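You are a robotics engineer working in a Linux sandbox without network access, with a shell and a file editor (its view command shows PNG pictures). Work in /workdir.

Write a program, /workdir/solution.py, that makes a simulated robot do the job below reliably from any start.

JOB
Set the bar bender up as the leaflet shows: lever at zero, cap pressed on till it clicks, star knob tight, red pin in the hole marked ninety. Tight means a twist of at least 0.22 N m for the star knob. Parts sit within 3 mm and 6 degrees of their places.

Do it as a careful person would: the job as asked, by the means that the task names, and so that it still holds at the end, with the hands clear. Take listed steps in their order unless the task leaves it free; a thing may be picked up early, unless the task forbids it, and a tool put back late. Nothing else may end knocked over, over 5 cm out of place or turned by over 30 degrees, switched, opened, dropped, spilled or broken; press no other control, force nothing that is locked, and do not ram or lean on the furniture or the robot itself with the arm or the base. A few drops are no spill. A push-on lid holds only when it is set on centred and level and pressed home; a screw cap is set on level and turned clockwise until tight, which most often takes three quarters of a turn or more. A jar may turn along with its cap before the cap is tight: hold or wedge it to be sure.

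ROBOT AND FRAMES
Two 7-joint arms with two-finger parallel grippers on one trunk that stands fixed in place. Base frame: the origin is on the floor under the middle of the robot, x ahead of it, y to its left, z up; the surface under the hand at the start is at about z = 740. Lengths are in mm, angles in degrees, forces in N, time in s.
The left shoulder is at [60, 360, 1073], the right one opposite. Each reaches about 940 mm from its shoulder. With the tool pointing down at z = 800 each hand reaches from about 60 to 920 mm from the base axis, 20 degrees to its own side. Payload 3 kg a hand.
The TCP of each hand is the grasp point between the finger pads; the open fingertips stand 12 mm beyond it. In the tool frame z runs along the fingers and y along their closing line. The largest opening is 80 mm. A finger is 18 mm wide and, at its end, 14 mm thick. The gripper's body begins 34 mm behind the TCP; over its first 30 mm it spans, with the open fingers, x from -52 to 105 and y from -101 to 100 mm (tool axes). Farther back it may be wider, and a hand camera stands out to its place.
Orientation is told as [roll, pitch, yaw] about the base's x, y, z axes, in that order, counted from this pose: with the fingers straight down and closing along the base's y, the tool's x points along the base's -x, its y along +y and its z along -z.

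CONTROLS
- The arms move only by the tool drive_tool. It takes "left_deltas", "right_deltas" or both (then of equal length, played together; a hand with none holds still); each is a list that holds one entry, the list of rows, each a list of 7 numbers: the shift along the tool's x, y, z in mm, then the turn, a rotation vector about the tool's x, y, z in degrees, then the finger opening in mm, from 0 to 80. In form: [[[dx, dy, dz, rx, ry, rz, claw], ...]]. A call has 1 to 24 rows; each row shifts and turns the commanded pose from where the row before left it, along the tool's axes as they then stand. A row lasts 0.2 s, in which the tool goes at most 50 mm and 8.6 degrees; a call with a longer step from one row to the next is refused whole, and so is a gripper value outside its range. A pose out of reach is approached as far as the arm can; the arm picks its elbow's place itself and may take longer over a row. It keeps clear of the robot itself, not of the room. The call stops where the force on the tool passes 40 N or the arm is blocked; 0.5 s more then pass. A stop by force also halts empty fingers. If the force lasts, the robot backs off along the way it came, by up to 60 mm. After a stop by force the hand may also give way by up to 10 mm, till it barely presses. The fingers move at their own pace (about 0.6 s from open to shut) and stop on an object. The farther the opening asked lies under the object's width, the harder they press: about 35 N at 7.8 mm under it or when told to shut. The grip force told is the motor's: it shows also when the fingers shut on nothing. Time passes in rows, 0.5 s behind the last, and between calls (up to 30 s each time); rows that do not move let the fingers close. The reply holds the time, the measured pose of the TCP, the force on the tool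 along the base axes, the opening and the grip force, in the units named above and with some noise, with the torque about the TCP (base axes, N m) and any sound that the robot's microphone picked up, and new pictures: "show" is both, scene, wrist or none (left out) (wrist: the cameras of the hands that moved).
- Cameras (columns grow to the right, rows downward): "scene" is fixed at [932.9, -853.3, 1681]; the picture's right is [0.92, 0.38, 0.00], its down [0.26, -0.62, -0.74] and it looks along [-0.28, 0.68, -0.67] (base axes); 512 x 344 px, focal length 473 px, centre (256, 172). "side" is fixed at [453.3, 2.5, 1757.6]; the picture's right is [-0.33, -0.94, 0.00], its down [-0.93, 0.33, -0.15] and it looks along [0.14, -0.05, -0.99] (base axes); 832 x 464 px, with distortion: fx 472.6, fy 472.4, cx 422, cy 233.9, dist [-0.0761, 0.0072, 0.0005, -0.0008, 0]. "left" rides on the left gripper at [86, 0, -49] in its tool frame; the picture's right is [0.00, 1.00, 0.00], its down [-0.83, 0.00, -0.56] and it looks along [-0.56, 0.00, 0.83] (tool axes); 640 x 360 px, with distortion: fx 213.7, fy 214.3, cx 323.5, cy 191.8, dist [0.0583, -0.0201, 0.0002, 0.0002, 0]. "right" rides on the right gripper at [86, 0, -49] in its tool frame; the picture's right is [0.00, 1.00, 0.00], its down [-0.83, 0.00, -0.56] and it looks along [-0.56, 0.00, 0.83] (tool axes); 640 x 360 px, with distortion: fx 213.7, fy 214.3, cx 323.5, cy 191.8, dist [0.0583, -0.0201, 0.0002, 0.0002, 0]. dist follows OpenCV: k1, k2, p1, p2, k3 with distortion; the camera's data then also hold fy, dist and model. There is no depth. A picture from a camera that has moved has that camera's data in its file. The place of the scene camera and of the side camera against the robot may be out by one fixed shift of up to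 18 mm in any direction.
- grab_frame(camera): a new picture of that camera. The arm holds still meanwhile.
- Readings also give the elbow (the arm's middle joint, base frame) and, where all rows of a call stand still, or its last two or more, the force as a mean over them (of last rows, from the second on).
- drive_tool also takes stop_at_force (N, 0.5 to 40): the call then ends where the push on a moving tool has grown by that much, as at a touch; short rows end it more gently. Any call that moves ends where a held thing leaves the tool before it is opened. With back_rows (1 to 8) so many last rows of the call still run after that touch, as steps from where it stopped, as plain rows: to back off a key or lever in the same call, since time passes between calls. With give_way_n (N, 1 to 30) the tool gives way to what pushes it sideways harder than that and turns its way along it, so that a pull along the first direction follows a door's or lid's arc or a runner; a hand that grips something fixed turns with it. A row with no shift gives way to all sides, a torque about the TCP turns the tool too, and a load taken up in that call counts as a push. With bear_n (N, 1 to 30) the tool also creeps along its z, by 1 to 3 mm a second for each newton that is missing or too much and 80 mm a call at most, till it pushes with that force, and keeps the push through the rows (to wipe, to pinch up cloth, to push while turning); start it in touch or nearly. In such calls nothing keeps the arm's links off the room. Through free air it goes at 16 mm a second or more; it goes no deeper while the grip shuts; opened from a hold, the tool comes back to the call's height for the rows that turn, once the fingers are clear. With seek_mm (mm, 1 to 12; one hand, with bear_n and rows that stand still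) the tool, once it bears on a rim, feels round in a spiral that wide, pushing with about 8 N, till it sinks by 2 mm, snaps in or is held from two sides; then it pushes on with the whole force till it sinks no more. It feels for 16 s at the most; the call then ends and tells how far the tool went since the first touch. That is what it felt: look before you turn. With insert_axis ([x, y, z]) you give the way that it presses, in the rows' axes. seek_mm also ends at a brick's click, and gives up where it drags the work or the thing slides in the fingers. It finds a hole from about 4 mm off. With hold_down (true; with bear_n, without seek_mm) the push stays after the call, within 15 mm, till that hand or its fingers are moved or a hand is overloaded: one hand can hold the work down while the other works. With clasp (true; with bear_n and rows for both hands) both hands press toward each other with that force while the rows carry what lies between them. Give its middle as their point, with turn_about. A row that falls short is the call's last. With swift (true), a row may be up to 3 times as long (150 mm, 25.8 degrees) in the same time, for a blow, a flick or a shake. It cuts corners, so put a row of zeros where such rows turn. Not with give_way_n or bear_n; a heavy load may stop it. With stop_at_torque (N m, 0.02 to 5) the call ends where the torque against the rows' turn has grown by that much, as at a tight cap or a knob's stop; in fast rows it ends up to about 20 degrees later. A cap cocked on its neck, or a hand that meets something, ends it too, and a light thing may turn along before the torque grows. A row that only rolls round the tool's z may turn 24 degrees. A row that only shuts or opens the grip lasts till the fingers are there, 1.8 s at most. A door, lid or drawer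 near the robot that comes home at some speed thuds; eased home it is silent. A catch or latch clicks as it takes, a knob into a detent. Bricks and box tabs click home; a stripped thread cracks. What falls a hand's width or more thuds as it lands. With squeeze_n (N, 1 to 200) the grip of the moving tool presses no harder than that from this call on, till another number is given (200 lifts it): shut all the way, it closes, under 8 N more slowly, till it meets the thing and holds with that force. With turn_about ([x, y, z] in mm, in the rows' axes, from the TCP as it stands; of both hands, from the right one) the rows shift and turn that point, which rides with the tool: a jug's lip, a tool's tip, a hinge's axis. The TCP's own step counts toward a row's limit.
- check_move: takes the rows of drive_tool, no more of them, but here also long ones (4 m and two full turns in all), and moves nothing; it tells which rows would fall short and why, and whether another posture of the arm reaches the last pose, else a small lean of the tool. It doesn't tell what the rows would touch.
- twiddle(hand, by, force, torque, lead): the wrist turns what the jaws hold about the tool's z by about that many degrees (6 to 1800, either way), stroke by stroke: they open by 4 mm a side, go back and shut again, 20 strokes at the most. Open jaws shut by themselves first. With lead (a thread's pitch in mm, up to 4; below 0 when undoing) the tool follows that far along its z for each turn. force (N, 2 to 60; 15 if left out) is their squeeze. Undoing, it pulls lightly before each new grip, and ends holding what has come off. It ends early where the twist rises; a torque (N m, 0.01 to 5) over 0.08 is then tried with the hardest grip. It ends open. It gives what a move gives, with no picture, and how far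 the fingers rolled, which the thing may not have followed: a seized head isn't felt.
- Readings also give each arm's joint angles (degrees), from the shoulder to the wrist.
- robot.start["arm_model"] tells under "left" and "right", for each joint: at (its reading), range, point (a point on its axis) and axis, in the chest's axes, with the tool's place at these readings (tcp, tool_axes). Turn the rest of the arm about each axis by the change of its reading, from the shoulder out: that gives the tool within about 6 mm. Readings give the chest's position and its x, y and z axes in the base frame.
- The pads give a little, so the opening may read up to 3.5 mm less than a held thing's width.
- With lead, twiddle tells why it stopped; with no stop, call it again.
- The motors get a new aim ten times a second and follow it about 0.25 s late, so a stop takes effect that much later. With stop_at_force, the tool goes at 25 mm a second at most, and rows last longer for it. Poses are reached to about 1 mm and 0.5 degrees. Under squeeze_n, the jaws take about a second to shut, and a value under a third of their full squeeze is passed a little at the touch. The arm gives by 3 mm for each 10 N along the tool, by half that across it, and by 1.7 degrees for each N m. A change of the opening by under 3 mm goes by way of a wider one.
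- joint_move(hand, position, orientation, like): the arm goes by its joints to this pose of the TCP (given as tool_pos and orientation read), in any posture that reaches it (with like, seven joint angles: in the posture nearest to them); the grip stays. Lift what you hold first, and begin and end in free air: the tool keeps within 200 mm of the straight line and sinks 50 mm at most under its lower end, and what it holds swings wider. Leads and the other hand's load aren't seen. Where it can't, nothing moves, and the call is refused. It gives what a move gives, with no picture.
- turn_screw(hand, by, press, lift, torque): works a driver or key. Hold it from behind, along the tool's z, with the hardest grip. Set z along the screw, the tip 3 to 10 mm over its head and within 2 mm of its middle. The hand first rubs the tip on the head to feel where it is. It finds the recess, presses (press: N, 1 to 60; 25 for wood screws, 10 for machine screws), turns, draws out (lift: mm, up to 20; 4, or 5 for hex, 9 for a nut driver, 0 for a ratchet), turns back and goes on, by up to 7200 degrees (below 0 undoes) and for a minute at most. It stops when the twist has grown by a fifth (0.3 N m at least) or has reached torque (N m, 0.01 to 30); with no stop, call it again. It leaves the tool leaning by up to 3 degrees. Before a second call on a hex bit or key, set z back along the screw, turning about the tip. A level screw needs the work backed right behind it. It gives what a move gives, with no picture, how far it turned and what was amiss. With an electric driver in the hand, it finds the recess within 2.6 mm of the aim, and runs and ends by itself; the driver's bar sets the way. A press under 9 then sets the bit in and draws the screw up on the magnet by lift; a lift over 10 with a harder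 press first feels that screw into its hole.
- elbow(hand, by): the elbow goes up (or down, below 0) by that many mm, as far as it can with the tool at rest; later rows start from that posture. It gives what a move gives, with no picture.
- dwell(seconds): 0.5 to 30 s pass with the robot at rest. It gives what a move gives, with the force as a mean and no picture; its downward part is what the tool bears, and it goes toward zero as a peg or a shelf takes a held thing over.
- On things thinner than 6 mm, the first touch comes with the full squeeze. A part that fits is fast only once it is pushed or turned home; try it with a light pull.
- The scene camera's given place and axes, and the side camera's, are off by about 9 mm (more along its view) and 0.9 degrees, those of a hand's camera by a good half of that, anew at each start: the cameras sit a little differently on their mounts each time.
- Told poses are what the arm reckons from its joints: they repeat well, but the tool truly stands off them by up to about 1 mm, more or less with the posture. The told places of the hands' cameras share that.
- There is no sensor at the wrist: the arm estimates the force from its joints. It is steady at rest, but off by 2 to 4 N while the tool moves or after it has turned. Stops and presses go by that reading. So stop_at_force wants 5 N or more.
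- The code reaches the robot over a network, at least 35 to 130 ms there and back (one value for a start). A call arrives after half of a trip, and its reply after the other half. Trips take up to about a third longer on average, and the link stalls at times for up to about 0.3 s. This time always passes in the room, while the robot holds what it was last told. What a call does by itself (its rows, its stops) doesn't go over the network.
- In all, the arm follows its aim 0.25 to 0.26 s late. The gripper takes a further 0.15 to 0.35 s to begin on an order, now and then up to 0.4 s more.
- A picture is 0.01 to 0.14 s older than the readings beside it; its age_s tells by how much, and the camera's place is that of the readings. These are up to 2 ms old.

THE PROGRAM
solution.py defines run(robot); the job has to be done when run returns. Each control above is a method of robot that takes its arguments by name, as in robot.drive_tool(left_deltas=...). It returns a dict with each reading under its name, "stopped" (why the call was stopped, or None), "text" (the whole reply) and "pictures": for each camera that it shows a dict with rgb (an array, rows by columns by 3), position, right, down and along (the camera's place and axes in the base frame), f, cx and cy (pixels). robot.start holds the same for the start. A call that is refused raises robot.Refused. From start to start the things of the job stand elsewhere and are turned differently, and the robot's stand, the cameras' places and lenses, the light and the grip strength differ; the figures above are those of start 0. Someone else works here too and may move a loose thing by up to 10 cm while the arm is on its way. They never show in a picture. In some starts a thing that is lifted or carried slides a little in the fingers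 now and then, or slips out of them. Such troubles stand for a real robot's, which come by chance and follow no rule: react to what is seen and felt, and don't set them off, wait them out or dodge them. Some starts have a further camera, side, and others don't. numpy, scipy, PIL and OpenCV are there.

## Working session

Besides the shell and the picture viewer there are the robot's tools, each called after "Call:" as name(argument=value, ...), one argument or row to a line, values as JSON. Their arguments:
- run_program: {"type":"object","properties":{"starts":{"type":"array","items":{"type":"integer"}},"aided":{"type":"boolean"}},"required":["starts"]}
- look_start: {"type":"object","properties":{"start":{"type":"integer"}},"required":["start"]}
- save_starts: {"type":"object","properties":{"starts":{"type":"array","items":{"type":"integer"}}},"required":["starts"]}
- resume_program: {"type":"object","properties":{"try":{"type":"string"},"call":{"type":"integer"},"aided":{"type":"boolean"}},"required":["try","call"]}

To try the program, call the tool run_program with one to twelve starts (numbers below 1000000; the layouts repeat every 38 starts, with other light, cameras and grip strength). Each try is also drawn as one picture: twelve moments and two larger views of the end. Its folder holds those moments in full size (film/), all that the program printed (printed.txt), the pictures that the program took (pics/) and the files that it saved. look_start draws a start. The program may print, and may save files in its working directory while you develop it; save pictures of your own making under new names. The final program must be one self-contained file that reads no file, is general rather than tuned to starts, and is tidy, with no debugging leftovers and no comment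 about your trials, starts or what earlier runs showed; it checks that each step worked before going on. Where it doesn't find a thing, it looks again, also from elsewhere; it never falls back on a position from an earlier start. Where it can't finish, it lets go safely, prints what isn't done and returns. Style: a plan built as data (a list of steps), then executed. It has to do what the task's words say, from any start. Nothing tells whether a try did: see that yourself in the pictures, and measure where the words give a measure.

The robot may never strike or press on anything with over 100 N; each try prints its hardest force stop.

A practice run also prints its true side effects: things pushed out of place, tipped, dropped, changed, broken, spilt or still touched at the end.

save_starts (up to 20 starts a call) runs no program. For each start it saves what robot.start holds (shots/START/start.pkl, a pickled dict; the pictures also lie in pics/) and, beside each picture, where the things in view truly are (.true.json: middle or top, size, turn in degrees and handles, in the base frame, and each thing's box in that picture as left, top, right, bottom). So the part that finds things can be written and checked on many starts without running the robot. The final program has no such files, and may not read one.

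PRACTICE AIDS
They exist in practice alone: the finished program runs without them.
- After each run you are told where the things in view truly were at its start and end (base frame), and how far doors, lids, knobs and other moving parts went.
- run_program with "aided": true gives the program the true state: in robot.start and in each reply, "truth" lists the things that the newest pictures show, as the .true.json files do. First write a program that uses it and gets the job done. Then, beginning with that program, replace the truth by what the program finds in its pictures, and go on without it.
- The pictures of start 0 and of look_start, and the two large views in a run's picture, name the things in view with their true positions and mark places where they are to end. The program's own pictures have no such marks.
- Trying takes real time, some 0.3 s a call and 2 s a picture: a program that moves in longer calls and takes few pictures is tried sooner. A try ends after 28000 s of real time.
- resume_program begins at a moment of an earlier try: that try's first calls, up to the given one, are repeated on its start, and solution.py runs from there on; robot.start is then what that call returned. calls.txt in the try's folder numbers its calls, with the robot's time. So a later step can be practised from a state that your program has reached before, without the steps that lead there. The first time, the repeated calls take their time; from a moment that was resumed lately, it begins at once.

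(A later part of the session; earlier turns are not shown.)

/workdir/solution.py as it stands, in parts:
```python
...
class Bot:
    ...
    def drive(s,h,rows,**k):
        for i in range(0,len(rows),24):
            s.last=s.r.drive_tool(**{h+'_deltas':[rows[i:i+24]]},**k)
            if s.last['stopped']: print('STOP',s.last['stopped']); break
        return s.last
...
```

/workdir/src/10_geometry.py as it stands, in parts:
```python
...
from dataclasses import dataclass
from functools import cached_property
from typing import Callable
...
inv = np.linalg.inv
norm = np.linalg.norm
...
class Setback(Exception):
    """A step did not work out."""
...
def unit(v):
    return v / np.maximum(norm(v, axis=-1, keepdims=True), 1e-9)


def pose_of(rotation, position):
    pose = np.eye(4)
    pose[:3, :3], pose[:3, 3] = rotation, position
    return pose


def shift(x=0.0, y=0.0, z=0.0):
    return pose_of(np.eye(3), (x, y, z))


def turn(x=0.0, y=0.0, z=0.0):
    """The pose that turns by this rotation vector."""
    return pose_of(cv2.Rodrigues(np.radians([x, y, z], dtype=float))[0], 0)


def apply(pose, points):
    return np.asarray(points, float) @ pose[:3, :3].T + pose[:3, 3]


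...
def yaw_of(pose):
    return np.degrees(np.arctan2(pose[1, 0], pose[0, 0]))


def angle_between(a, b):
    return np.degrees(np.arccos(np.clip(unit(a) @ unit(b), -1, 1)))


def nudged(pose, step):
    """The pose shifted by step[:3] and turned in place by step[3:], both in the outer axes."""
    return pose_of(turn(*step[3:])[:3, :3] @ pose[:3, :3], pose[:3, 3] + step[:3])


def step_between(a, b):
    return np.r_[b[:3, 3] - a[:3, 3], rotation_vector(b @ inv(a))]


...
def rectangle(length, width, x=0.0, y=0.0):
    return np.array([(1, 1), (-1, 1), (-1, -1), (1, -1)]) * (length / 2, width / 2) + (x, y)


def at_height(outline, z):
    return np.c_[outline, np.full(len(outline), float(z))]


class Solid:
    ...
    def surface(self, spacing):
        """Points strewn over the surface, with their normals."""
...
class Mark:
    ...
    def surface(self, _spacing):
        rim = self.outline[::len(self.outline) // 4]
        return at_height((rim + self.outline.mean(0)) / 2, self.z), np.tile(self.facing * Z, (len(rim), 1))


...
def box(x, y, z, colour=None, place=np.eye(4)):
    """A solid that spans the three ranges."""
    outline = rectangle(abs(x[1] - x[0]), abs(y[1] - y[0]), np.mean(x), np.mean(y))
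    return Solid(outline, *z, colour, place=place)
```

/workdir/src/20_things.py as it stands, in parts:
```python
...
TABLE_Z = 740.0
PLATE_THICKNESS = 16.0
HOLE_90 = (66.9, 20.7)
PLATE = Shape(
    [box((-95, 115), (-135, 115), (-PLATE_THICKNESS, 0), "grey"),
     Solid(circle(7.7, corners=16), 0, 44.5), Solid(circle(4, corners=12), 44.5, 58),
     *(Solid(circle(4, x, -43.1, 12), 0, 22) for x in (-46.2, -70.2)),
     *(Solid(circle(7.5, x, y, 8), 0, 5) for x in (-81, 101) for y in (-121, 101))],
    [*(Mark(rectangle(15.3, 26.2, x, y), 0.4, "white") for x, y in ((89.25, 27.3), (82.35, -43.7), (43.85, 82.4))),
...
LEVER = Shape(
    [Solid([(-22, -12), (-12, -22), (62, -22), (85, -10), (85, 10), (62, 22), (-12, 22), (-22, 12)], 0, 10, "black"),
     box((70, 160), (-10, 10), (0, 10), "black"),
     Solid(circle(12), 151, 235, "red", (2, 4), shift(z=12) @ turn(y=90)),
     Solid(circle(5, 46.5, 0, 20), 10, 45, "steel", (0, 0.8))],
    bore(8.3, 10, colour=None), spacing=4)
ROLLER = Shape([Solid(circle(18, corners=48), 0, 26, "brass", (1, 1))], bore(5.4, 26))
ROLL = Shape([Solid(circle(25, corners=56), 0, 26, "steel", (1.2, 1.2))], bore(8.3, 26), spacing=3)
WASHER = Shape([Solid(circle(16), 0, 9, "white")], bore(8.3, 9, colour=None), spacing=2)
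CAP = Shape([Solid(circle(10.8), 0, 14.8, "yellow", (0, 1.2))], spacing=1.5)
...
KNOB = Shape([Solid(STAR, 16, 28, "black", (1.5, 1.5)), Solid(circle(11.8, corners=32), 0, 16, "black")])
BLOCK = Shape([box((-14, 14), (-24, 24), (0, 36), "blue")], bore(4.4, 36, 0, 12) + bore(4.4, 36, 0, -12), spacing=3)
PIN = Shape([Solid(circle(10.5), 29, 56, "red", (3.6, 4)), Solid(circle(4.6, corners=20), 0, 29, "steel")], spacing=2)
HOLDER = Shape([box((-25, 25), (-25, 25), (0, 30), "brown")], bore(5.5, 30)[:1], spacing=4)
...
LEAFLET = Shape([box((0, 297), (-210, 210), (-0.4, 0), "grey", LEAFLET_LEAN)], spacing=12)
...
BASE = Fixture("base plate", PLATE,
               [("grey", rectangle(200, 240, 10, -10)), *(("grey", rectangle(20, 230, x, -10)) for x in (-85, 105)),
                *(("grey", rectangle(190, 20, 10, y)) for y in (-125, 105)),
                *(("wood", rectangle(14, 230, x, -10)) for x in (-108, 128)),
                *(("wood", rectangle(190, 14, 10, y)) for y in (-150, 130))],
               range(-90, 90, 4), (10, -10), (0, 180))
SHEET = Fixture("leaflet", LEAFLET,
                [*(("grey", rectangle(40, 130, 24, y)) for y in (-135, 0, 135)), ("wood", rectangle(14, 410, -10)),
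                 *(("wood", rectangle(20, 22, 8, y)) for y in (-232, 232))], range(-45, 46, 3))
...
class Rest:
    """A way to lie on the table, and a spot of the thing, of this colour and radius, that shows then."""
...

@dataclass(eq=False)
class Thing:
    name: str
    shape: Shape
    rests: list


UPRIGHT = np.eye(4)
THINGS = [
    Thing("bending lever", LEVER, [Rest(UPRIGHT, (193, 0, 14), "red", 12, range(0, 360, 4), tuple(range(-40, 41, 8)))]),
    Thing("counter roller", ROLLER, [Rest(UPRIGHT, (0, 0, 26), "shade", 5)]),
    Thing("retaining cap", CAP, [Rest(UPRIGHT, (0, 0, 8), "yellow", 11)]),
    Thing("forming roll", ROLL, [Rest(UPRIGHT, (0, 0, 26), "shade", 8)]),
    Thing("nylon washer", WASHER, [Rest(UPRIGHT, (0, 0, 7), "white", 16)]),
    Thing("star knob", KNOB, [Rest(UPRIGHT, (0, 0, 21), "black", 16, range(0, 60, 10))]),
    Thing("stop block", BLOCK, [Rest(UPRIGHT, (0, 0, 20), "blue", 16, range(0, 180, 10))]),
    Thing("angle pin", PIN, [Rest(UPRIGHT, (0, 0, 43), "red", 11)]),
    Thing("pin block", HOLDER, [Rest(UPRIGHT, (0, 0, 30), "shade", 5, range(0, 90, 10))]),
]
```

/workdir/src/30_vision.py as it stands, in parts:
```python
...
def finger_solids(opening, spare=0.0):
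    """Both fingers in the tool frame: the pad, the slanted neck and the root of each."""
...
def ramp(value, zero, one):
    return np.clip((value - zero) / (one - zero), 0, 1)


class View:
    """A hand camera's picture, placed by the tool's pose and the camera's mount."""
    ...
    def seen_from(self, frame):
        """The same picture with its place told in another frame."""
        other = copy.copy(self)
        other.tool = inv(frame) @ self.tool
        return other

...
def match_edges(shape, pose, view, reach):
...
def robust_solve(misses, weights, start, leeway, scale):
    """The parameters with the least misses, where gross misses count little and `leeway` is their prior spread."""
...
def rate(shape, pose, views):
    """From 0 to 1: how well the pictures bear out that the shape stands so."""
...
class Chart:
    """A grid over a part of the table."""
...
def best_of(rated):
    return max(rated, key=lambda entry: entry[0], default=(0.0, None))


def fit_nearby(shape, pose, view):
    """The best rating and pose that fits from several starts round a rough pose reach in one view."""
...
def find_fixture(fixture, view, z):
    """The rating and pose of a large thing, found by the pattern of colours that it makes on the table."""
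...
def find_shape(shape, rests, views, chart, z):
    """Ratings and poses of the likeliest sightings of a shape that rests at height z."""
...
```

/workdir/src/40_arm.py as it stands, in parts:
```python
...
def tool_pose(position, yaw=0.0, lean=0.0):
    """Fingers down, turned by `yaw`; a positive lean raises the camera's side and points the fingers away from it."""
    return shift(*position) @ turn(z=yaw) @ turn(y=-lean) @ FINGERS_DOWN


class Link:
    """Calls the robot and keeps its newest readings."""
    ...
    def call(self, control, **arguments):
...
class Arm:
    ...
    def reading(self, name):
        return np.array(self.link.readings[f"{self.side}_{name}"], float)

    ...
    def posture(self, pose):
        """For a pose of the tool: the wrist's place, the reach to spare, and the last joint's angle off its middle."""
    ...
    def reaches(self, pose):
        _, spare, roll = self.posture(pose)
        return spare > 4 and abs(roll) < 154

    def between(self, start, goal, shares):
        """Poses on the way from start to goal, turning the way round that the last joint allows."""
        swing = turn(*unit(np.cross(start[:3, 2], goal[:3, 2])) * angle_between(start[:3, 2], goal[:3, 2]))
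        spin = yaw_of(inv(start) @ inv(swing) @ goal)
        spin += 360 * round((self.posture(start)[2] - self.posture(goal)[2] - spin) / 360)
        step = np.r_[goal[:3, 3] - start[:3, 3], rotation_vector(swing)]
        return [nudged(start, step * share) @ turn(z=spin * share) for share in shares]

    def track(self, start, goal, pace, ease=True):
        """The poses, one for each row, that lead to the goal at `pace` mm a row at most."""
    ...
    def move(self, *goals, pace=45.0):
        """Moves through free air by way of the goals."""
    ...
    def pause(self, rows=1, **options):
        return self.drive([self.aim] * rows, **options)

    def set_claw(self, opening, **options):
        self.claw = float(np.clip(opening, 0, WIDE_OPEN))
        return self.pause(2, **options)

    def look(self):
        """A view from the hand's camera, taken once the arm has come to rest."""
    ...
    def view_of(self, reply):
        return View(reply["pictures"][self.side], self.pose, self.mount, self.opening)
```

```bash
cd /workdir/src; python3 - <<'E'
s=open('20_things.py').read()
a=s.index('@dataclass(eq=False)')
s=s[:a]+'''@dataclass(eq=False)
class Thing:
    """A loose thing. A part of the bender also tells how it is held and where it belongs."""
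    name: str
    shape: Shape
    rests: list
    pinch: tuple = None      # where the middle of the pads goes
    grips: tuple = ()        # the hand's yaws against the part, each with the width between the pads
    seat: np.ndarray = None  # its pose on the plate
    alike: range = range(1)  # turns that leave it the same
    entry: float = 0.0       # height over its seat at which the close fit begins
    leans: tuple = (0, 10, -10, 20, -20, 30, 40)


UPRIGHT = np.eye(4)
ROUND = range(0, 360, 10)


def grips(yaws, width):
    return tuple((yaw, width) for yaw in yaws)


BENDING_LEVER = Thing(
    "bending lever", LEVER, [Rest(UPRIGHT, (193, 0, 14), "red", 12, range(0, 360, 4), tuple(range(-40, 41, 8)))],
    (100, 0, 9), grips([180], 20), turn(z=-90), entry=44.5, leans=(0, 8, -8, 15))
COUNTER_ROLLER = Thing(
    "counter roller", ROLLER, [Rest(UPRIGHT, (0, 0, 26), "shade", 5)],
    (0, 0, 16), grips(ROUND, 36), shift(0, -46.5, 10), ROUND, entry=35)
RETAINING_CAP = Thing(
    "retaining cap", CAP, [Rest(UPRIGHT, (0, 0, 8), "yellow", 11)],
    (0, 0, 12), grips(ROUND, 22), shift(0, -46.5, 36), ROUND, entry=9)
FORMING_ROLL = Thing(
    "forming roll", ROLL, [Rest(UPRIGHT, (0, 0, 26), "shade", 8)],
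    (0, 0, 17), grips(ROUND, 50), shift(z=10), ROUND, entry=34.5)
NYLON_WASHER = Thing(
    "nylon washer", WASHER, [Rest(UPRIGHT, (0, 0, 7), "white", 16)],
    (0, 0, 9), grips(ROUND, 32), shift(z=36), ROUND, entry=8.5)
STAR_KNOB = Thing(
    "star knob", KNOB, [Rest(UPRIGHT, (0, 0, 21), "black", 16, range(0, 60, 10))],
    (0, 0, 22), grips(range(30, 360, 60), 40), shift(z=45), ROUND, entry=13, leans=(0,))
STOP_BLOCK = Thing(
    "stop block", BLOCK, [Rest(UPRIGHT, (0, 0, 20), "blue", 16, range(0, 180, 10))],
    (0, 0, 27), grips((90, 270), 28) + grips((0, 180), 48), shift(-58.2, -43.1) @ turn(z=90), range(0, 360, 180),
    entry=22)
ANGLE_PIN = Thing(
    "angle pin", PIN, [Rest(UPRIGHT, (0, 0, 43), "red", 11)],
    (0, 0, 44), grips(ROUND, 22), shift(*HOLE_90, -PLATE_THICKNESS), ROUND, entry=16)
PIN_BLOCK = Thing("pin block", HOLDER, [Rest(UPRIGHT, (0, 0, 30), "shade", 5, range(0, 90, 10))])
THINGS = (BENDING_LEVER, STOP_BLOCK, PIN_BLOCK, FORMING_ROLL, COUNTER_ROLLER, STAR_KNOB, NYLON_WASHER,
          RETAINING_CAP, ANGLE_PIN)


'''
open('20_things.py','w').write(s)
E
cat > 50_bench.py <<'E'
# ---------------------------------------------------------------- the bench and the room on it

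HAND_BODY = np.vstack([solid.surface(5)[0] for solid in (
    box((-22, 22), (-103, 103), (-60, -32)), box((-32, 32), (-105, 105), (-125, -60)),
    box((-54, -25), (-20, 20), (-85, -44)), box((72, 110), (-24, 24), (-85, -45)),
    box((25, 80), (-15, 15), (-100, -68)))])
BALL = unit(np.random.default_rng(0).normal(size=(300, 3)))
MARGINS = (0.5, 1.5, 3, 5, 8, 12, 20)


@lru_cache
def finger_points(opening):
    return np.vstack([np.vstack([solid.surface(2.5)[0], solid.corners]) for solid in finger_solids(opening)])


def hand_points(arm, pose, opening):
    """Points on the fingers, the gripper and the wrist."""
    return np.vstack([apply(pose, finger_points(round(opening))), apply(pose, HAND_BODY),
                      arm.posture(pose)[0] + 75 * BALL])


class Relief:
    """How high things stand over each square millimetre of the table."""
    CORNER = np.array([150, -850])

    def __init__(self, floor, clouds):
        heights = np.full((1150, 1700), floor, np.float32)
        for cloud in sorted(clouds, key=lambda points: points[:, 2].max()):
            outline = cv2.convexHull((cloud[:, :2] - self.CORNER)[:, ::-1].round().astype(np.int32))
            cv2.fillConvexPoly(heights, outline, float(cloud[:, 2].max()))
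        self.levels = [cv2.dilate(heights, cv2.getStructuringElement(cv2.MORPH_ELLIPSE, (2 * int(margin) + 1,) * 2))
                       for margin in MARGINS]

    def under(self, points, margin=MARGINS[0]):
        """The greatest height within `margin` of each point."""
        heights = self.levels[MARGINS.index(margin)]
        cells = np.clip((points[..., :2] - self.CORNER).round().astype(int), 0, np.array(heights.shape) - 1)
        return heights[cells[..., 0], cells[..., 1]]

    def room(self, points):
        """How far the points could shift sideways before they met something; 0 if they do so already."""
        for margin in reversed(MARGINS):
            points = points[points[:, 2] < self.under(points, margin)]
            if not len(points):
                return margin
        return 0


class Bench:
    """What is known about the things on the table."""

    def __init__(self):
        self.plate = self.leaflet = None
        self.poses = {}
        self.fitted = []

    @property
    def floor(self):
        return self.plate[2, 3] - PLATE_THICKNESS

    def relief(self, without=None):
        placed = [(PLATE, self.plate)] + [(thing.shape, pose) for thing, pose in self.poses.items()
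                                          if thing is not without]
        clouds = [apply(pose, solid.corners) for shape, pose in placed for solid in shape.solids]
        clouds += [apply(self.leaflet, at_height(rectangle(198 - front, 426, (198 + front) / 2), 2 * front + 10))
                   for front in range(-3, 133, 3)]
        return Relief(self.floor, clouds)

    def overlaps(self, thing, pose):
        """Whether the thing, standing so, would reach into another."""
        points = apply(pose, thing.shape.solids[0].corners.mean(0)[None])
        return any(solid.holds(apply(inv(place), points)).any()
                   for other, place in self.poses.items() if other is not thing for solid in other.shape.solids)

    def find(self, thing, views, near=None, radius=150):
        """Looks for a thing in the views, near a point or anywhere, and notes its pose. Tells if it was seen."""
        chart = Chart() if near is None else Chart(*((value - radius, value + radius) for value in near[:2]), cell=2)
        chart.wanted = self.relief(thing).under(chart.points) < self.floor + 1
        rating, pose = best_of(find_shape(thing.shape, thing.rests, views, chart, self.floor))
        trace("find", thing.name, rating, pose)
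        if rating > 0.4:
            self.poses[thing] = pose
        return rating > 0.4


# ---------------------------------------------------------------- choosing grasps and ways

@dataclass
class Hold:
    """A part in the fingers."""
    thing: Thing
    pose: np.ndarray  # in the tool's frame
    width: float


@dataclass
class Stance:
    """A pose of the tool, the opening that the fingers have room for there, and how awkward it is."""
    pose: np.ndarray
    opening: float
    cost: float


@dataclass
class Transfer:
    """A way to take a part and to set it down at `goal`."""
    arm: Arm
    width: float
    take: Stance
    leave: Stance
    goal: np.ndarray
    cost: float


def stance(arm, relief, pose, width, gaps):
    """Judges a pose of the hand with the fingers one of `gaps` off a part; None if it can't be taken."""
    if not (arm.reaches(pose) and arm.reaches(shift(z=90) @ pose)):
        return None
    _, spare, roll = arm.posture(pose)
    strain = 2 * ramp(spare, 40, 4) + 2 * ramp(abs(roll), 125, 154) + abs(roll - 45 * arm.outward) / 200
    options = []
    for gap in gaps:
        opening = min(width + 2 * gap, WIDE_OPEN)
        room = relief.room(hand_points(arm, pose, opening))
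        if room:
            options.append(Stance(pose, opening, strain + 12 / room + 2 * (gaps[0] / gap - 1)))
        if room == MARGINS[-1]:
            break
    return cheapest(options)


def cheapest(options):
    return min(filter(None, options), key=lambda option: option.cost, default=None)


def grasp_pose(thing, pose, yaw, lean):
    """The tool's pose for pinching a part that stands at `pose`, with the fingertips just clear of its support."""
    tool = tool_pose(apply(pose, thing.pinch), yaw, lean) @ shift(z=-3)
    lowest = apply(tool, [(x, 0, FINGERTIP) for x in (-9, 9)])[:, 2].min()
    return shift(z=max(0, apply(pose, thing.shape.corners)[:, 2].min() + 1.5 - lowest)) @ tool


def best_transfer(arms, relief, thing, pose, goals):
    """The least awkward way to take a part from its pose to one of the goals, or None."""
    best = None
    for lean, arm in itertools.product(thing.leans, arms):
        if best and best.cost < abs(lean) / 8 + 1.2:
            continue
        leaves = {}
        for yaw, width in thing.grips:
            take = stance(arm, relief, grasp_pose(thing, pose, yaw_of(pose) + yaw, lean), width, (9, 6, 4, 2.5))
            for goal in goals if take else ():
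                tool = goal @ inv(pose) @ take.pose
                key = (width, *(tool[:3] * (100, 100, 100, 1)).round().ravel())
                if key not in leaves:
                    leaves[key] = stance(arm, relief, tool, width, (4, 2.5))
                if leaves[key]:
                    swing = abs(arm.posture(take.pose)[2] - arm.posture(tool)[2])
                    cost = take.cost + leaves[key].cost + abs(lean) / 8 + swing / 200
                    best = cheapest([best, Transfer(arm, width, take, leaves[key], goal, cost)])
    return best


def route(arm, relief, goal):
    """Waypoints to the goal on which the hand and its load pass clear of everything."""
    start = arm.aim
    load = apply(arm.hold.pose, arm.hold.thing.shape.edges[::5, :3]) if arm.hold else np.zeros((0, 3))

    def clear(a, b):
        count = int(norm(step_between(a, b) * (1, 1, 1, 3, 3, 3)) / 15) + 2
        return all(arm.posture(pose)[1] > 0 and
                   relief.room(np.vstack([hand_points(arm, pose, arm.opening), apply(pose, load)]) - 6 * Z) >= 8
                   for pose in arm.between(a, b, np.linspace(0, 1, count)))

    if not arm.hold and clear(start, goal):
        return [goal]
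    lowest = max(start[2, 3], goal[2, 3])
    for rise, back in sorted(itertools.product(range(0, 200, 15), (0, 60, 130, 220)), key=lambda way: 3 * way[0] + way[1]):
        over_start, over_goal = (shift(z=lowest + rise - pose[2, 3]) @ pose for pose in (start, goal))
        detour = [shift(x=-back) @ pose for pose in arm.between(over_start, over_goal, (0.15, 0.85)) if back]
        high = [over_start, *detour, over_goal]
        if all(clear(a, b) for a, b in zip(high, high[1:])):
            return [*high, goal]
    raise Setback(f"no clear way for the {arm.side} hand")


E
cat > 60_job.py <<'E'
# ---------------------------------------------------------------- the work

IN_FINGERS = (6, 0.3, 6, 0, 0, 0)


class Job:
    """The robot at the bench, with the skills that the plan is made of."""

    def __init__(self, robot):
        self.link = Link(robot)
        self.arms = [Arm(self.link, side) for side in ("left", "right")]
        self.bench = Bench()
        self.views = []

    # ------------------------------------------------------------ getting about

    def travel(self, arm, goal):
        relief = self.bench.relief(arm.hold and arm.hold.thing)
        arm.move(*route(arm, relief, goal), pace=28 if arm.hold else 45)

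    def park(self, arm):
        place = tool_pose((arm.shoulder[0] + 330, arm.shoulder[1] + 170 * arm.outward, self.bench.floor + 330))
        if norm(step_between(arm.aim, place)) > 10:
            self.travel(arm, place)

    def make_way_for(self, arm):
        for other in self.arms:
            if other is not arm:
                self.park(other)

    def look_at(self, arm, point, yaw, lean, distance):
        """A view of the point from about this side and distance, as near as the hand can safely come."""
        sight = tool_pose(point, yaw, lean) @ CAMERA_MOUNT
        wanted = pose_of(sight[:3, :3], point) @ shift(z=-distance) @ inv(CAMERA_MOUNT)
        homeward = unit((arm.shoulder - point) * (1, 1, 0)) + 0.3 * Z
        relief = self.bench.relief()
        for back in range(0, 400, 10):
            pose = shift(*back * homeward) @ wanted
            if arm.posture(pose)[1] > 25 and relief.room(hand_points(arm, pose, WIDE_OPEN) - 25 * Z) == MARGINS[-1]:
                arm.claw = WIDE_OPEN
                self.travel(arm, pose)
                return arm.look()
        raise Setback("no place to look from")

    # ------------------------------------------------------------ getting to know the bench

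    def find_fixtures(self):
        views = [arm.view_of(self.link.robot.start) for arm in self.arms]
        self.bench.plate = best_of(find_fixture(BASE, view, TABLE_Z + PLATE_THICKNESS) for view in views)[1]
        self.bench.leaflet = best_of(find_fixture(SHEET, view, TABLE_Z) for view in views)[1]
        self.bench.plate, self.bench.leaflet = level(self.bench.plate), level(self.bench.leaflet)
        self.views = {arm: [view] for arm, view in zip(self.arms, views)}

    def calibrate(self, arm):
        """Finds how the camera sits on the hand, from views of the plate; returns the plate's pose for this arm."""
        rough, matches = self.bench.plate, []
        for yaw, lean, distance in ((30, 0, 235), (-20, 25, 240), (-70, 0, 200), (-100, 25, 235), (-150, 0, 220),
                                    (-20, -8, 200)):
            view = self.look_at(arm, apply(rough, (10, -10, 0)), yaw * arm.outward, lean, distance)
            rating, seen = fit_nearby(PLATE, rough, view)
            seen = fit(PLATE, seen, [view], (5, 5, 5, 2, 2, 2), (2, 2))
            trace("calib", rating, seen)
            self.views[arm].append(view)
            if rating > 0.5:
                matches.append(match_edges(PLATE, seen, view, 2))
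        if len(matches) < 4:
            raise Setback(f"the {arm.side} camera does not make out the plate")

        def misses(values):
            for view in self.views[arm]:
                view.mount = arm.mount = nudged(CAMERA_MOUNT, values[6:])
            return np.concatenate([match.misses(nudged(rough, values[:6])) for match in matches])

        values, weights = np.zeros(12), np.concatenate([match.weights for match in matches])
        for scale in (20, 3, 1, 1):
            values = robust_solve(misses, weights, values, (20, 20, 20, 0, 0, 5, 5, 5, 5, 1, 1, 1), scale)
        trace("mount", values[6:], nudged(rough, values[:6]), np.median(abs(misses(values))))
        misses(values)
        return nudged(rough, values[:6])

    def survey(self):
        bench, plates = self.bench, []
        for arm in self.arms:
            self.make_way_for(arm)
            for x, y, yaw in ((560, 260, 0), (780, 310, -30)):
                point = np.array([x, bench.plate[1, 3] + y * arm.outward, bench.floor])
                self.views[arm].append(self.look_at(arm, point, yaw * arm.outward, 0, 290))
            plates.append(self.calibrate(arm))
        bench.plate = nudged(plates[0], step_between(*plates) / 2)
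        for arm, plate in zip(self.arms, plates):
            arm.offset = bench.plate[:3, 3] - plate[:3, 3]
            arm.aim = shift(*arm.offset) @ arm.aim
            for view in self.views[arm]:
                view.tool = shift(*arm.offset) @ view.tool
        views = sum(self.views.values(), [])
        bench.leaflet = fit(LEAFLET, shift(z=bench.floor - bench.leaflet[2, 3]) @ bench.leaflet, views,
                            (15, 15, 1, 0, 0, 3), (8, 5, 3))
        trace("leaflet", bench.leaflet)
        for thing in THINGS:
            bench.find(thing, views)

    # ------------------------------------------------------------ taking a part

    def still_there(self, thing, views):
        """Refines a part's pose from close views; tells whether it stands where it was thought to."""
        known = self.bench.poses[thing]
        pose = fit(thing.shape, known, views, (5, 5, 1, 0, 0, 0 if len(thing.grips) > 10 else 5), (6, 4, 2, 2))
        rating = rate(thing.shape, pose, views[-1:])
        trace("near", thing.name, rating, pose, step_between(known, pose))
        if rating < 0.4 or norm(step_between(known, pose)) > 8:
            return False
        self.bench.poses[thing] = pose
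        return True

    def pick(self, thing, transfer):
        """Takes the part up as planned; returns False if it turns out to have been moved."""
        arm, bench = transfer.arm, self.bench
        grasp = inv(bench.poses[thing]) @ transfer.take.pose
        top = apply(bench.poses[thing], thing.shape.corners)[:, 2].max()
        over = top + FINGERTIP + 8 - transfer.take.pose[2, 3]
        self.make_way_for(arm)
        arm.claw = WIDE_OPEN
        self.travel(arm, shift(z=max(over + 35, bench.floor + 100 - transfer.take.pose[2, 3])) @ transfer.take.pose)
        views = [arm.look()]
        if not self.still_there(thing, views):
            return False
        arm.set_claw(transfer.take.opening)
        arm.move(shift(z=over) @ bench.poses[thing] @ grasp, pace=15)
        views.append(arm.look())
        if not self.still_there(thing, views):
            return False
        if self.lower(arm, bench.poses[thing] @ grasp, 12):
            raise Setback(f"the fingers met something on the way down to the {thing.name}")
        arm.set_claw(0)
        trace("grip", arm.opening, arm.reading("gripper_force"), step_between(bench.poses[thing] @ grasp, arm.pose))
        if abs(arm.opening - transfer.width + 1.5) > 4.5:
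            raise Setback(f"the fingers did not close on the {thing.name}")
        arm.hold = Hold(thing, inv(arm.pose) @ bench.poses.pop(thing), arm.opening)
        self.measure_hold(arm, (3, 1, 0.2, 0, 0, 0 if len(thing.grips) > 10 else 3))
        return True

    def measure_hold(self, arm, leeway):
        hold = arm.hold
        view = arm.look().seen_from(arm.pose)
        pose = fit(hold.thing.shape, hold.pose, [view], leeway, (8, 5, 3, 2))
        free = fit(hold.thing.shape, hold.pose, [view], (5, 5, 5, 0, 5, 0), (8, 5, 3, 2))
        trace("hold", rate(hold.thing.shape, pose, [view]), pose[:3, 3], step_between(hold.pose, pose),
              "free", step_between(hold.pose, free), arm.opening)
        hold.pose = pose

    # ------------------------------------------------------------ setting it in its place

    def lower(self, arm, goal, force):
        """Creeps to the goal; tells whether a touch ended the move."""
        reply = arm.drive(arm.track(arm.aim, goal, 4, ease=False), stop_at_force=force)
        return bool(reply["stopped"])

    def line_up(self, arm, goal):
        """Lowers the held part to a pose in short stretches, taking out the error that each leaves."""
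        tool = goal @ inv(arm.hold.pose)
        for height in (4, 0):
            stage = shift(z=height) @ tool
            self.lower(arm, stage, 10)
            trace("line", step_between(shift(z=height) @ goal, arm.pose @ arm.hold.pose))

    def fit_part(self, thing):
        bench = self.bench
        seat = bench.plate @ thing.seat
        if thing in (COUNTER_ROLLER, RETAINING_CAP):
            seat = bench.poses[BENDING_LEVER] @ inv(BENDING_LEVER.seat) @ thing.seat
        for _ in range(3):
            transfer = best_transfer(self.arms, bench.relief(thing), thing, bench.poses[thing],
                                     [seat @ turn(z=yaw) for yaw in thing.alike])
            arm = transfer.arm
            trace("plan", thing.name, arm.side, transfer.cost, transfer.take.pose, transfer.take.opening, transfer.leave.pose)
            if self.pick(thing, transfer):
                break
            view = self.look_at(arm, bench.poses[thing][:3, 3], yaw_of(arm.aim @ FINGERS_DOWN), 0, 260)
            bench.find(thing, [view])
        goal = transfer.goal
        self.travel(arm, shift(z=thing.entry + 24) @ goal @ inv(arm.hold.pose))
        self.measure_hold(arm, (3, 1, 0.2, 0, 0, 0 if len(thing.grips) > 10 else 3))
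        self.line_up(arm, shift(z=thing.entry + 2) @ goal)
        self.lower(arm, shift(z=-2) @ goal @ inv(arm.hold.pose), 8)
        trace("down", step_between(goal, arm.pose @ arm.hold.pose))
        if (arm.pose @ arm.hold.pose)[2, 3] - goal[2, 3] > 2 and thing is not BENDING_LEVER:
            arm.pause(3, bear_n=25 if thing is RETAINING_CAP else 10, seek_mm=3,
                      insert_axis=list(map(float, -arm.aim[2, :3])))
            trace("seek", step_between(goal, arm.pose @ arm.hold.pose))
        arm.look()
        if thing is STAR_KNOB:
            for _ in range(3):
                self.link.call("twiddle", hand=arm.side, by=1080, force=20, torque=0.35, lead=1.25)
                arm.aim, arm.claw = arm.pose, arm.opening
                arm.look()
                break
        arm.set_claw(transfer.leave.opening)
        arm.hold = None
        arm.move(shift(z=45) @ arm.aim, pace=12)
        bench.poses[thing] = goal
        views = [arm.look(), self.look_at(arm, goal[:3, 3] + 10 * Z, -20 * arm.outward, 0, 190)]
        pose = fit(thing.shape, goal, views, (3, 3, 3, 0, 0, 5), (6, 4, 2, 2))
        trace("seated", thing.name, rate(thing.shape, pose, views), step_between(goal, pose))
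        if thing is BENDING_LEVER:
            bench.poses[thing] = fit(thing.shape, goal, views, (0.3, 0.3, 0, 0, 0, 5), (6, 4, 2, 2))


def run(robot):
    job = Job(robot)
    job.find_fixtures()
    job.survey()
    for thing in (BENDING_LEVER, COUNTER_ROLLER, RETAINING_CAP, FORMING_ROLL, NYLON_WASHER, STAR_KNOB, STOP_BLOCK, ANGLE_PIN):
        job.fit_part(thing)
E
python3 - <<'E'
s=open('10_geometry.py').read()
s=s.replace("import cached_property","import cached_property, lru_cache").replace('''def angle_between''','''def level(pose):
    return shift(*pose[:3, 3]) @ turn(z=yaw_of(pose))


def angle_between''')
open('10_geometry.py','w').write(s)
E
cd ../dev; cat > hooks.py <<'E'

# ---- development hooks
import pickle as _pk, time as _tm, traceback as _tb
np.set_printoptions(suppress=True,precision=2,linewidth=200)
_LOG={'views':[],'calls':[]}; _S={'clock':0,'n':0}
def _f(a):
    if isinstance(a,np.ndarray) and a.shape==(4,4):
        if a[2,2]<-.3: b=a@FINGERS_DOWN; return f"<{a[0,3]:.1f} {a[1,3]:.1f} {a[2,3]:.1f} yaw {np.degrees(np.arctan2(-b[0,1],b[1,1])):.1f} lean {np.degrees(np.arcsin(b[2,0])):.0f} v>"
        return f"<{a[0,3]:.1f} {a[1,3]:.1f} {a[2,3]:.1f} yaw {yaw_of(a):.1f}"+(f" tilt {angle_between(a[:3,2],Z):.0f}" if a[2,2]<.9998 else "")+">"
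    if isinstance(a,np.ndarray) and a.ndim==1: return '['+' '.join(f'{v:.2f}' if abs(v)>.004 else '0' for v in a)+']'
    if isinstance(a,(float,np.floating)): return f'{a:.2f}'
    return str(a)
def trace(*a): print(f"{_S['clock']:.0f}s c{_S['n']} v{len(_LOG['views'])-1}",*map(_f,a),flush=True)
_call=Link.call
_STD=('left','right','chest','clock','stopped','text','truth','pictures','taken')
def _c(self,control,**k):
    _S['n']+=1
    r=_call(self,control,**k); _S['clock']=r.get('clock',_S['clock'])
    _LOG['calls'].append((control,k,{a:b for a,b in r.items() if a not in('pictures','text')}))
    ex={a:b for a,b in r.items() if not a.startswith(_STD) or (a.startswith(('left ','right ')) and 'joints allow' not in a)}
    ex={a:b for a,b in ex.items() if 'mean' not in a}
    if r['stopped'] or ex:
        h=k.get('hand') or ('left' if 'left_deltas' in k else 'right')
        trace('  *',control,{a:b for a,b in k.items() if 'deltas' not in a and a!='insert_axis'},r['stopped'],ex,r.get(h+'_ft_force'),r.get(h+'_torque'),r.get(h+'_gripper_width'))
    if control=='grab_frame': _S['truth']=r.get('truth')
    return r
Link.call=_c
_vo=Arm.view_of
def _v(self,reply):
    v=_vo(self,reply)
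    T={t['name']:t for t in reply.get('truth') or []}
    _LOG['views'].append(dict(side=self.side,n=_S['n'],told=shift(*-self.offset)@self.pose,opening=self.opening,truth=T,hold=self.hold and (self.hold.thing.name,self.hold.pose.copy()),pic={k:x for k,x in reply['pictures'][self.side].items() if k!='rgb'}))
    if self.hold and self.hold.thing.name in T:
        t=T[self.hold.thing.name];c=self.hold.thing.shape.corners;m=(c.min(0)+c.max(0))/2
        trace('  truth held',t['centre'],t['yaw'],'tilt',t['tilt'],'err(tool)',apply(inv(self.pose),t['centre'])-apply(self.hold.pose,m))
    return v
Arm.view_of=_v
_ji=Job.__init__
def _j(self,robot): _ji(self,robot); _S['job']=self
Job.__init__=_j
_run=run
def run(robot):
    t=_tm.time()
    try: _run(robot)
    except Exception: print(_tb.format_exc()[-1500:])
    finally:
        j=_S['job'];_LOG['cal']={a.side:(a.mount,a.offset) for a in j.arms};_LOG['plate']=j.bench.plate;_LOG['leaflet']=j.bench.leaflet
        _pk.dump(_LOG,open('log.pkl','wb'));print('real',round(_tm.time()-t),'cpu',round(_tm.process_time()));print('.'*2200)
E
cat >> sol.py <<'E'
def trace(*a): print(*a)
def runlog(run):
    d=sorted(_g.glob(f'/workdir/runs/{int(run):03d}_*'))[0];L=pickle.load(open(d+'/log.pkl','rb'))
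    fs=[f for f in sorted(_g.glob(d+'/pics/*.png'),key=lambda f:int(f.split('/')[-1].split('_')[0])) if '/000_' not in f and f.endswith(('left.png','right.png'))];k=0
    for e in L['views']:
        if e['n']==0: e['file']=f"{d}/pics/000_{e['side']}.png"
        else: e['file']=fs[k] if k<len(fs) else None;k+=1
    def V(i):
        e=L['views'][i];m,o=L['cal'][e['side']]
        v=View({**e['pic'],'rgb':cv2.imread(e['file'])[...,::-1]},shift(*o)@e['told'],m,e['opening']);v.e=e;return v
    L['V']=V;L['dir']=d;return L
E
cat > ../build.sh <<'E'
cd /workdir; cat src/*.py dev/hooks.py > solution.py; python3 -c "import solution"
E
sh ../build.sh
```

```text
(no output)
```

Call:
run_program(
  starts=[3],
  aided=true,
)

```text
start 3: the program ran to its end; ended at 131 s after 67 calls; force stops 0; side effects: none; picture: runs/005_start3/film.png
truly, at the start (base frame, mm): bending lever middle [602.0, -209.0, 762.0], turned 14.0 degrees; counter roller middle [516.0, -82.0, 753.0], turned -50.0 degrees; forming roll middle [466.0, 290.0, 753.0], turned -134.0 degrees; nylon washer middle [594.0, 322.0, 744.0], turned 59.0 degrees; stop block middle [794.0, -319.0, 758.0], turned -15.0 degrees; angle pin middle [828.0, -263.0, 768.0], turned 100.0 degrees; retaining cap middle [591.0, 193.0, 747.0], turned 25.0 degrees; star knob middle [699.0, 241.0, 754.0], turned -171.0 degrees; pin block middle [705.0, -320.0, 755.0], turned -90.0 degrees
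truly, at the end (base frame, mm): bending lever middle [560.0, -240.0, 762.0], turned 12.0 degrees; counter roller middle [516.0, -82.0, 753.0], turned -50.0 degrees; forming roll middle [466.0, 290.0, 753.0], turned -134.0 degrees; nylon washer middle [594.0, 322.0, 744.0], turned 59.0 degrees; stop block middle [794.0, -319.0, 758.0], turned -15.0 degrees; angle pin middle [828.0, -263.0, 768.0], turned 100.0 degrees; retaining cap middle [591.0, 193.0, 747.0], turned 25.0 degrees; star knob middle [699.0, 241.0, 754.0], turned -171.0 degrees; pin block middle [705.0, -320.0, 755.0], turned -90.0 degrees; leaflet middle [915.0, -12.0, 873.0], turned -94.0 degrees
run
    try: _run(robot)
         ~~~~^^^^^^^
  File "solution.py", line 1179, in run
    job.fit_part(thing)
    ~~~~~~~~~~~~^^^^^^^
  File "solution.py", line 1140, in fit_part
    arm = transfer.arm
          ^^^^^^^^^^^^
AttributeError: 'NoneType' object has no attribute 'arm'

real 156 cpu 42
.................................................................................................................................................................................................................................................................................................................................................................................................................................................................................................................................................................................................................................................................................................................................................................................................................................................................................................................................................................................................................................................................................................................................................................................................................................................................................................................................................................................................................................................................................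.......................................................................................................................................................................................................................................................................................................................................................................................................................................................................................................................................................................................................................................................................................................................................................................................................
```

```bash
cd /workdir; grep -v '^\.\.\.' runs/005*/printed.txt | cut -c1-420
```

```text
25s c11 v4 calib 0.79 <661.6 29.5 754.3 yaw 0.3>
30s c15 v5 calib 0.72 <659.2 25.4 756.3 yaw -0.1>
36s c19 v6 calib 0.90 <654.3 24.5 754.8 yaw 0.3>
41s c23 v7 calib 0.72 <651.6 25.6 756.5 yaw 0.2>
46s c26 v8 calib 0.86 <649.0 30.3 754.2 yaw 0.1>
54s c30 v9 calib 0.90 <659.0 25.7 753.8 yaw 0.2>
54s c30 v9 mount [6.40 2.10 -0.10 -0.20 -0.43 -0.19] <655.4 30.0 755.5 yaw 0.4> 0.35
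75s c43 v12 calib 0.88 <655.7 29.0 753.0 yaw 0.3>
80s c47 v13 calib 0.69 <657.5 30.3 753.9 yaw 0.2>
85s c50 v14 calib 0.88 <656.5 30.6 753.1 yaw 0.4>
90s c53 v15 calib 0.74 <655.6 32.7 753.4 yaw 0.2>
94s c56 v16 calib 0.85 <654.1 31.3 752.7 yaw 0.4>
102s c59 v17 calib 0.89 <656.3 29.5 753.1 yaw 0.2>
102s c59 v17 mount [1.69 2.09 -2.57 -0.06 -0.16 0.65] <655.3 30.2 755.9 yaw -0.4> 0.34
102s c59 v17 leaflet <819.8 -6.9 744.1 yaw -4.3>
102s c59 v17 find bending lever 0.50 <496.7 -234.5 739.2 yaw 13.6>
102s c59 v17 find stop block 0.52 <795.8 -319.8 738.1 yaw 166.9>
102s c59 v17 find pin block 0.54 <705.1 -320.9 739.9 yaw 0.1>
102s c59 v17 find forming roll 0.56 <466.9 289.7 739.5 yaw -2.1>
102s c59 v17 find counter roller 0.52 <517.7 -81.9 740.4 yaw 13.4>
102s c59 v17 find star knob 0.26 <451.7 -625.3 739.6 yaw -1.3>
102s c59 v17 find nylon washer 0.20 <1088.1 439.0 739.7 yaw 0.0>
102s c59 v17 find retaining cap 0.53 <590.4 192.2 739.7 yaw 6.6>
102s c59 v17 find angle pin 0.57 <826.6 -264.3 739.5 yaw 1.1>
102s c59 v17 plan bending lever right 3.53 <593.9 -211.0 752.7 yaw -166.4 lean 0 v> 38 <655.3 -69.9 769.2 yaw 90.0 lean 0 v>
127s c63 v18 near bending lever 0.06 <493.9 -238.9 738.7 yaw 14.9> [-2.85 -4.39 -0.47 0 0 1.27]
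131s c67 v19 find bending lever 0.77 <453.7 -263.0 737.0 yaw 11.9>
Traceback (most recent call last):
  File "solution.py", line 1223, in run
    try: _run(robot)
         ~~~~^^^^^^^
  File "solution.py", line 1179, in run
    job.fit_part(thing)
    ~~~~~~~~~~~~^^^^^^^
  File "solution.py", line 1140, in fit_part
    arm = transfer.arm
          ^^^^^^^^^^^^
AttributeError: 'NoneType' object has no attribute 'arm'

real 156 cpu 42
```

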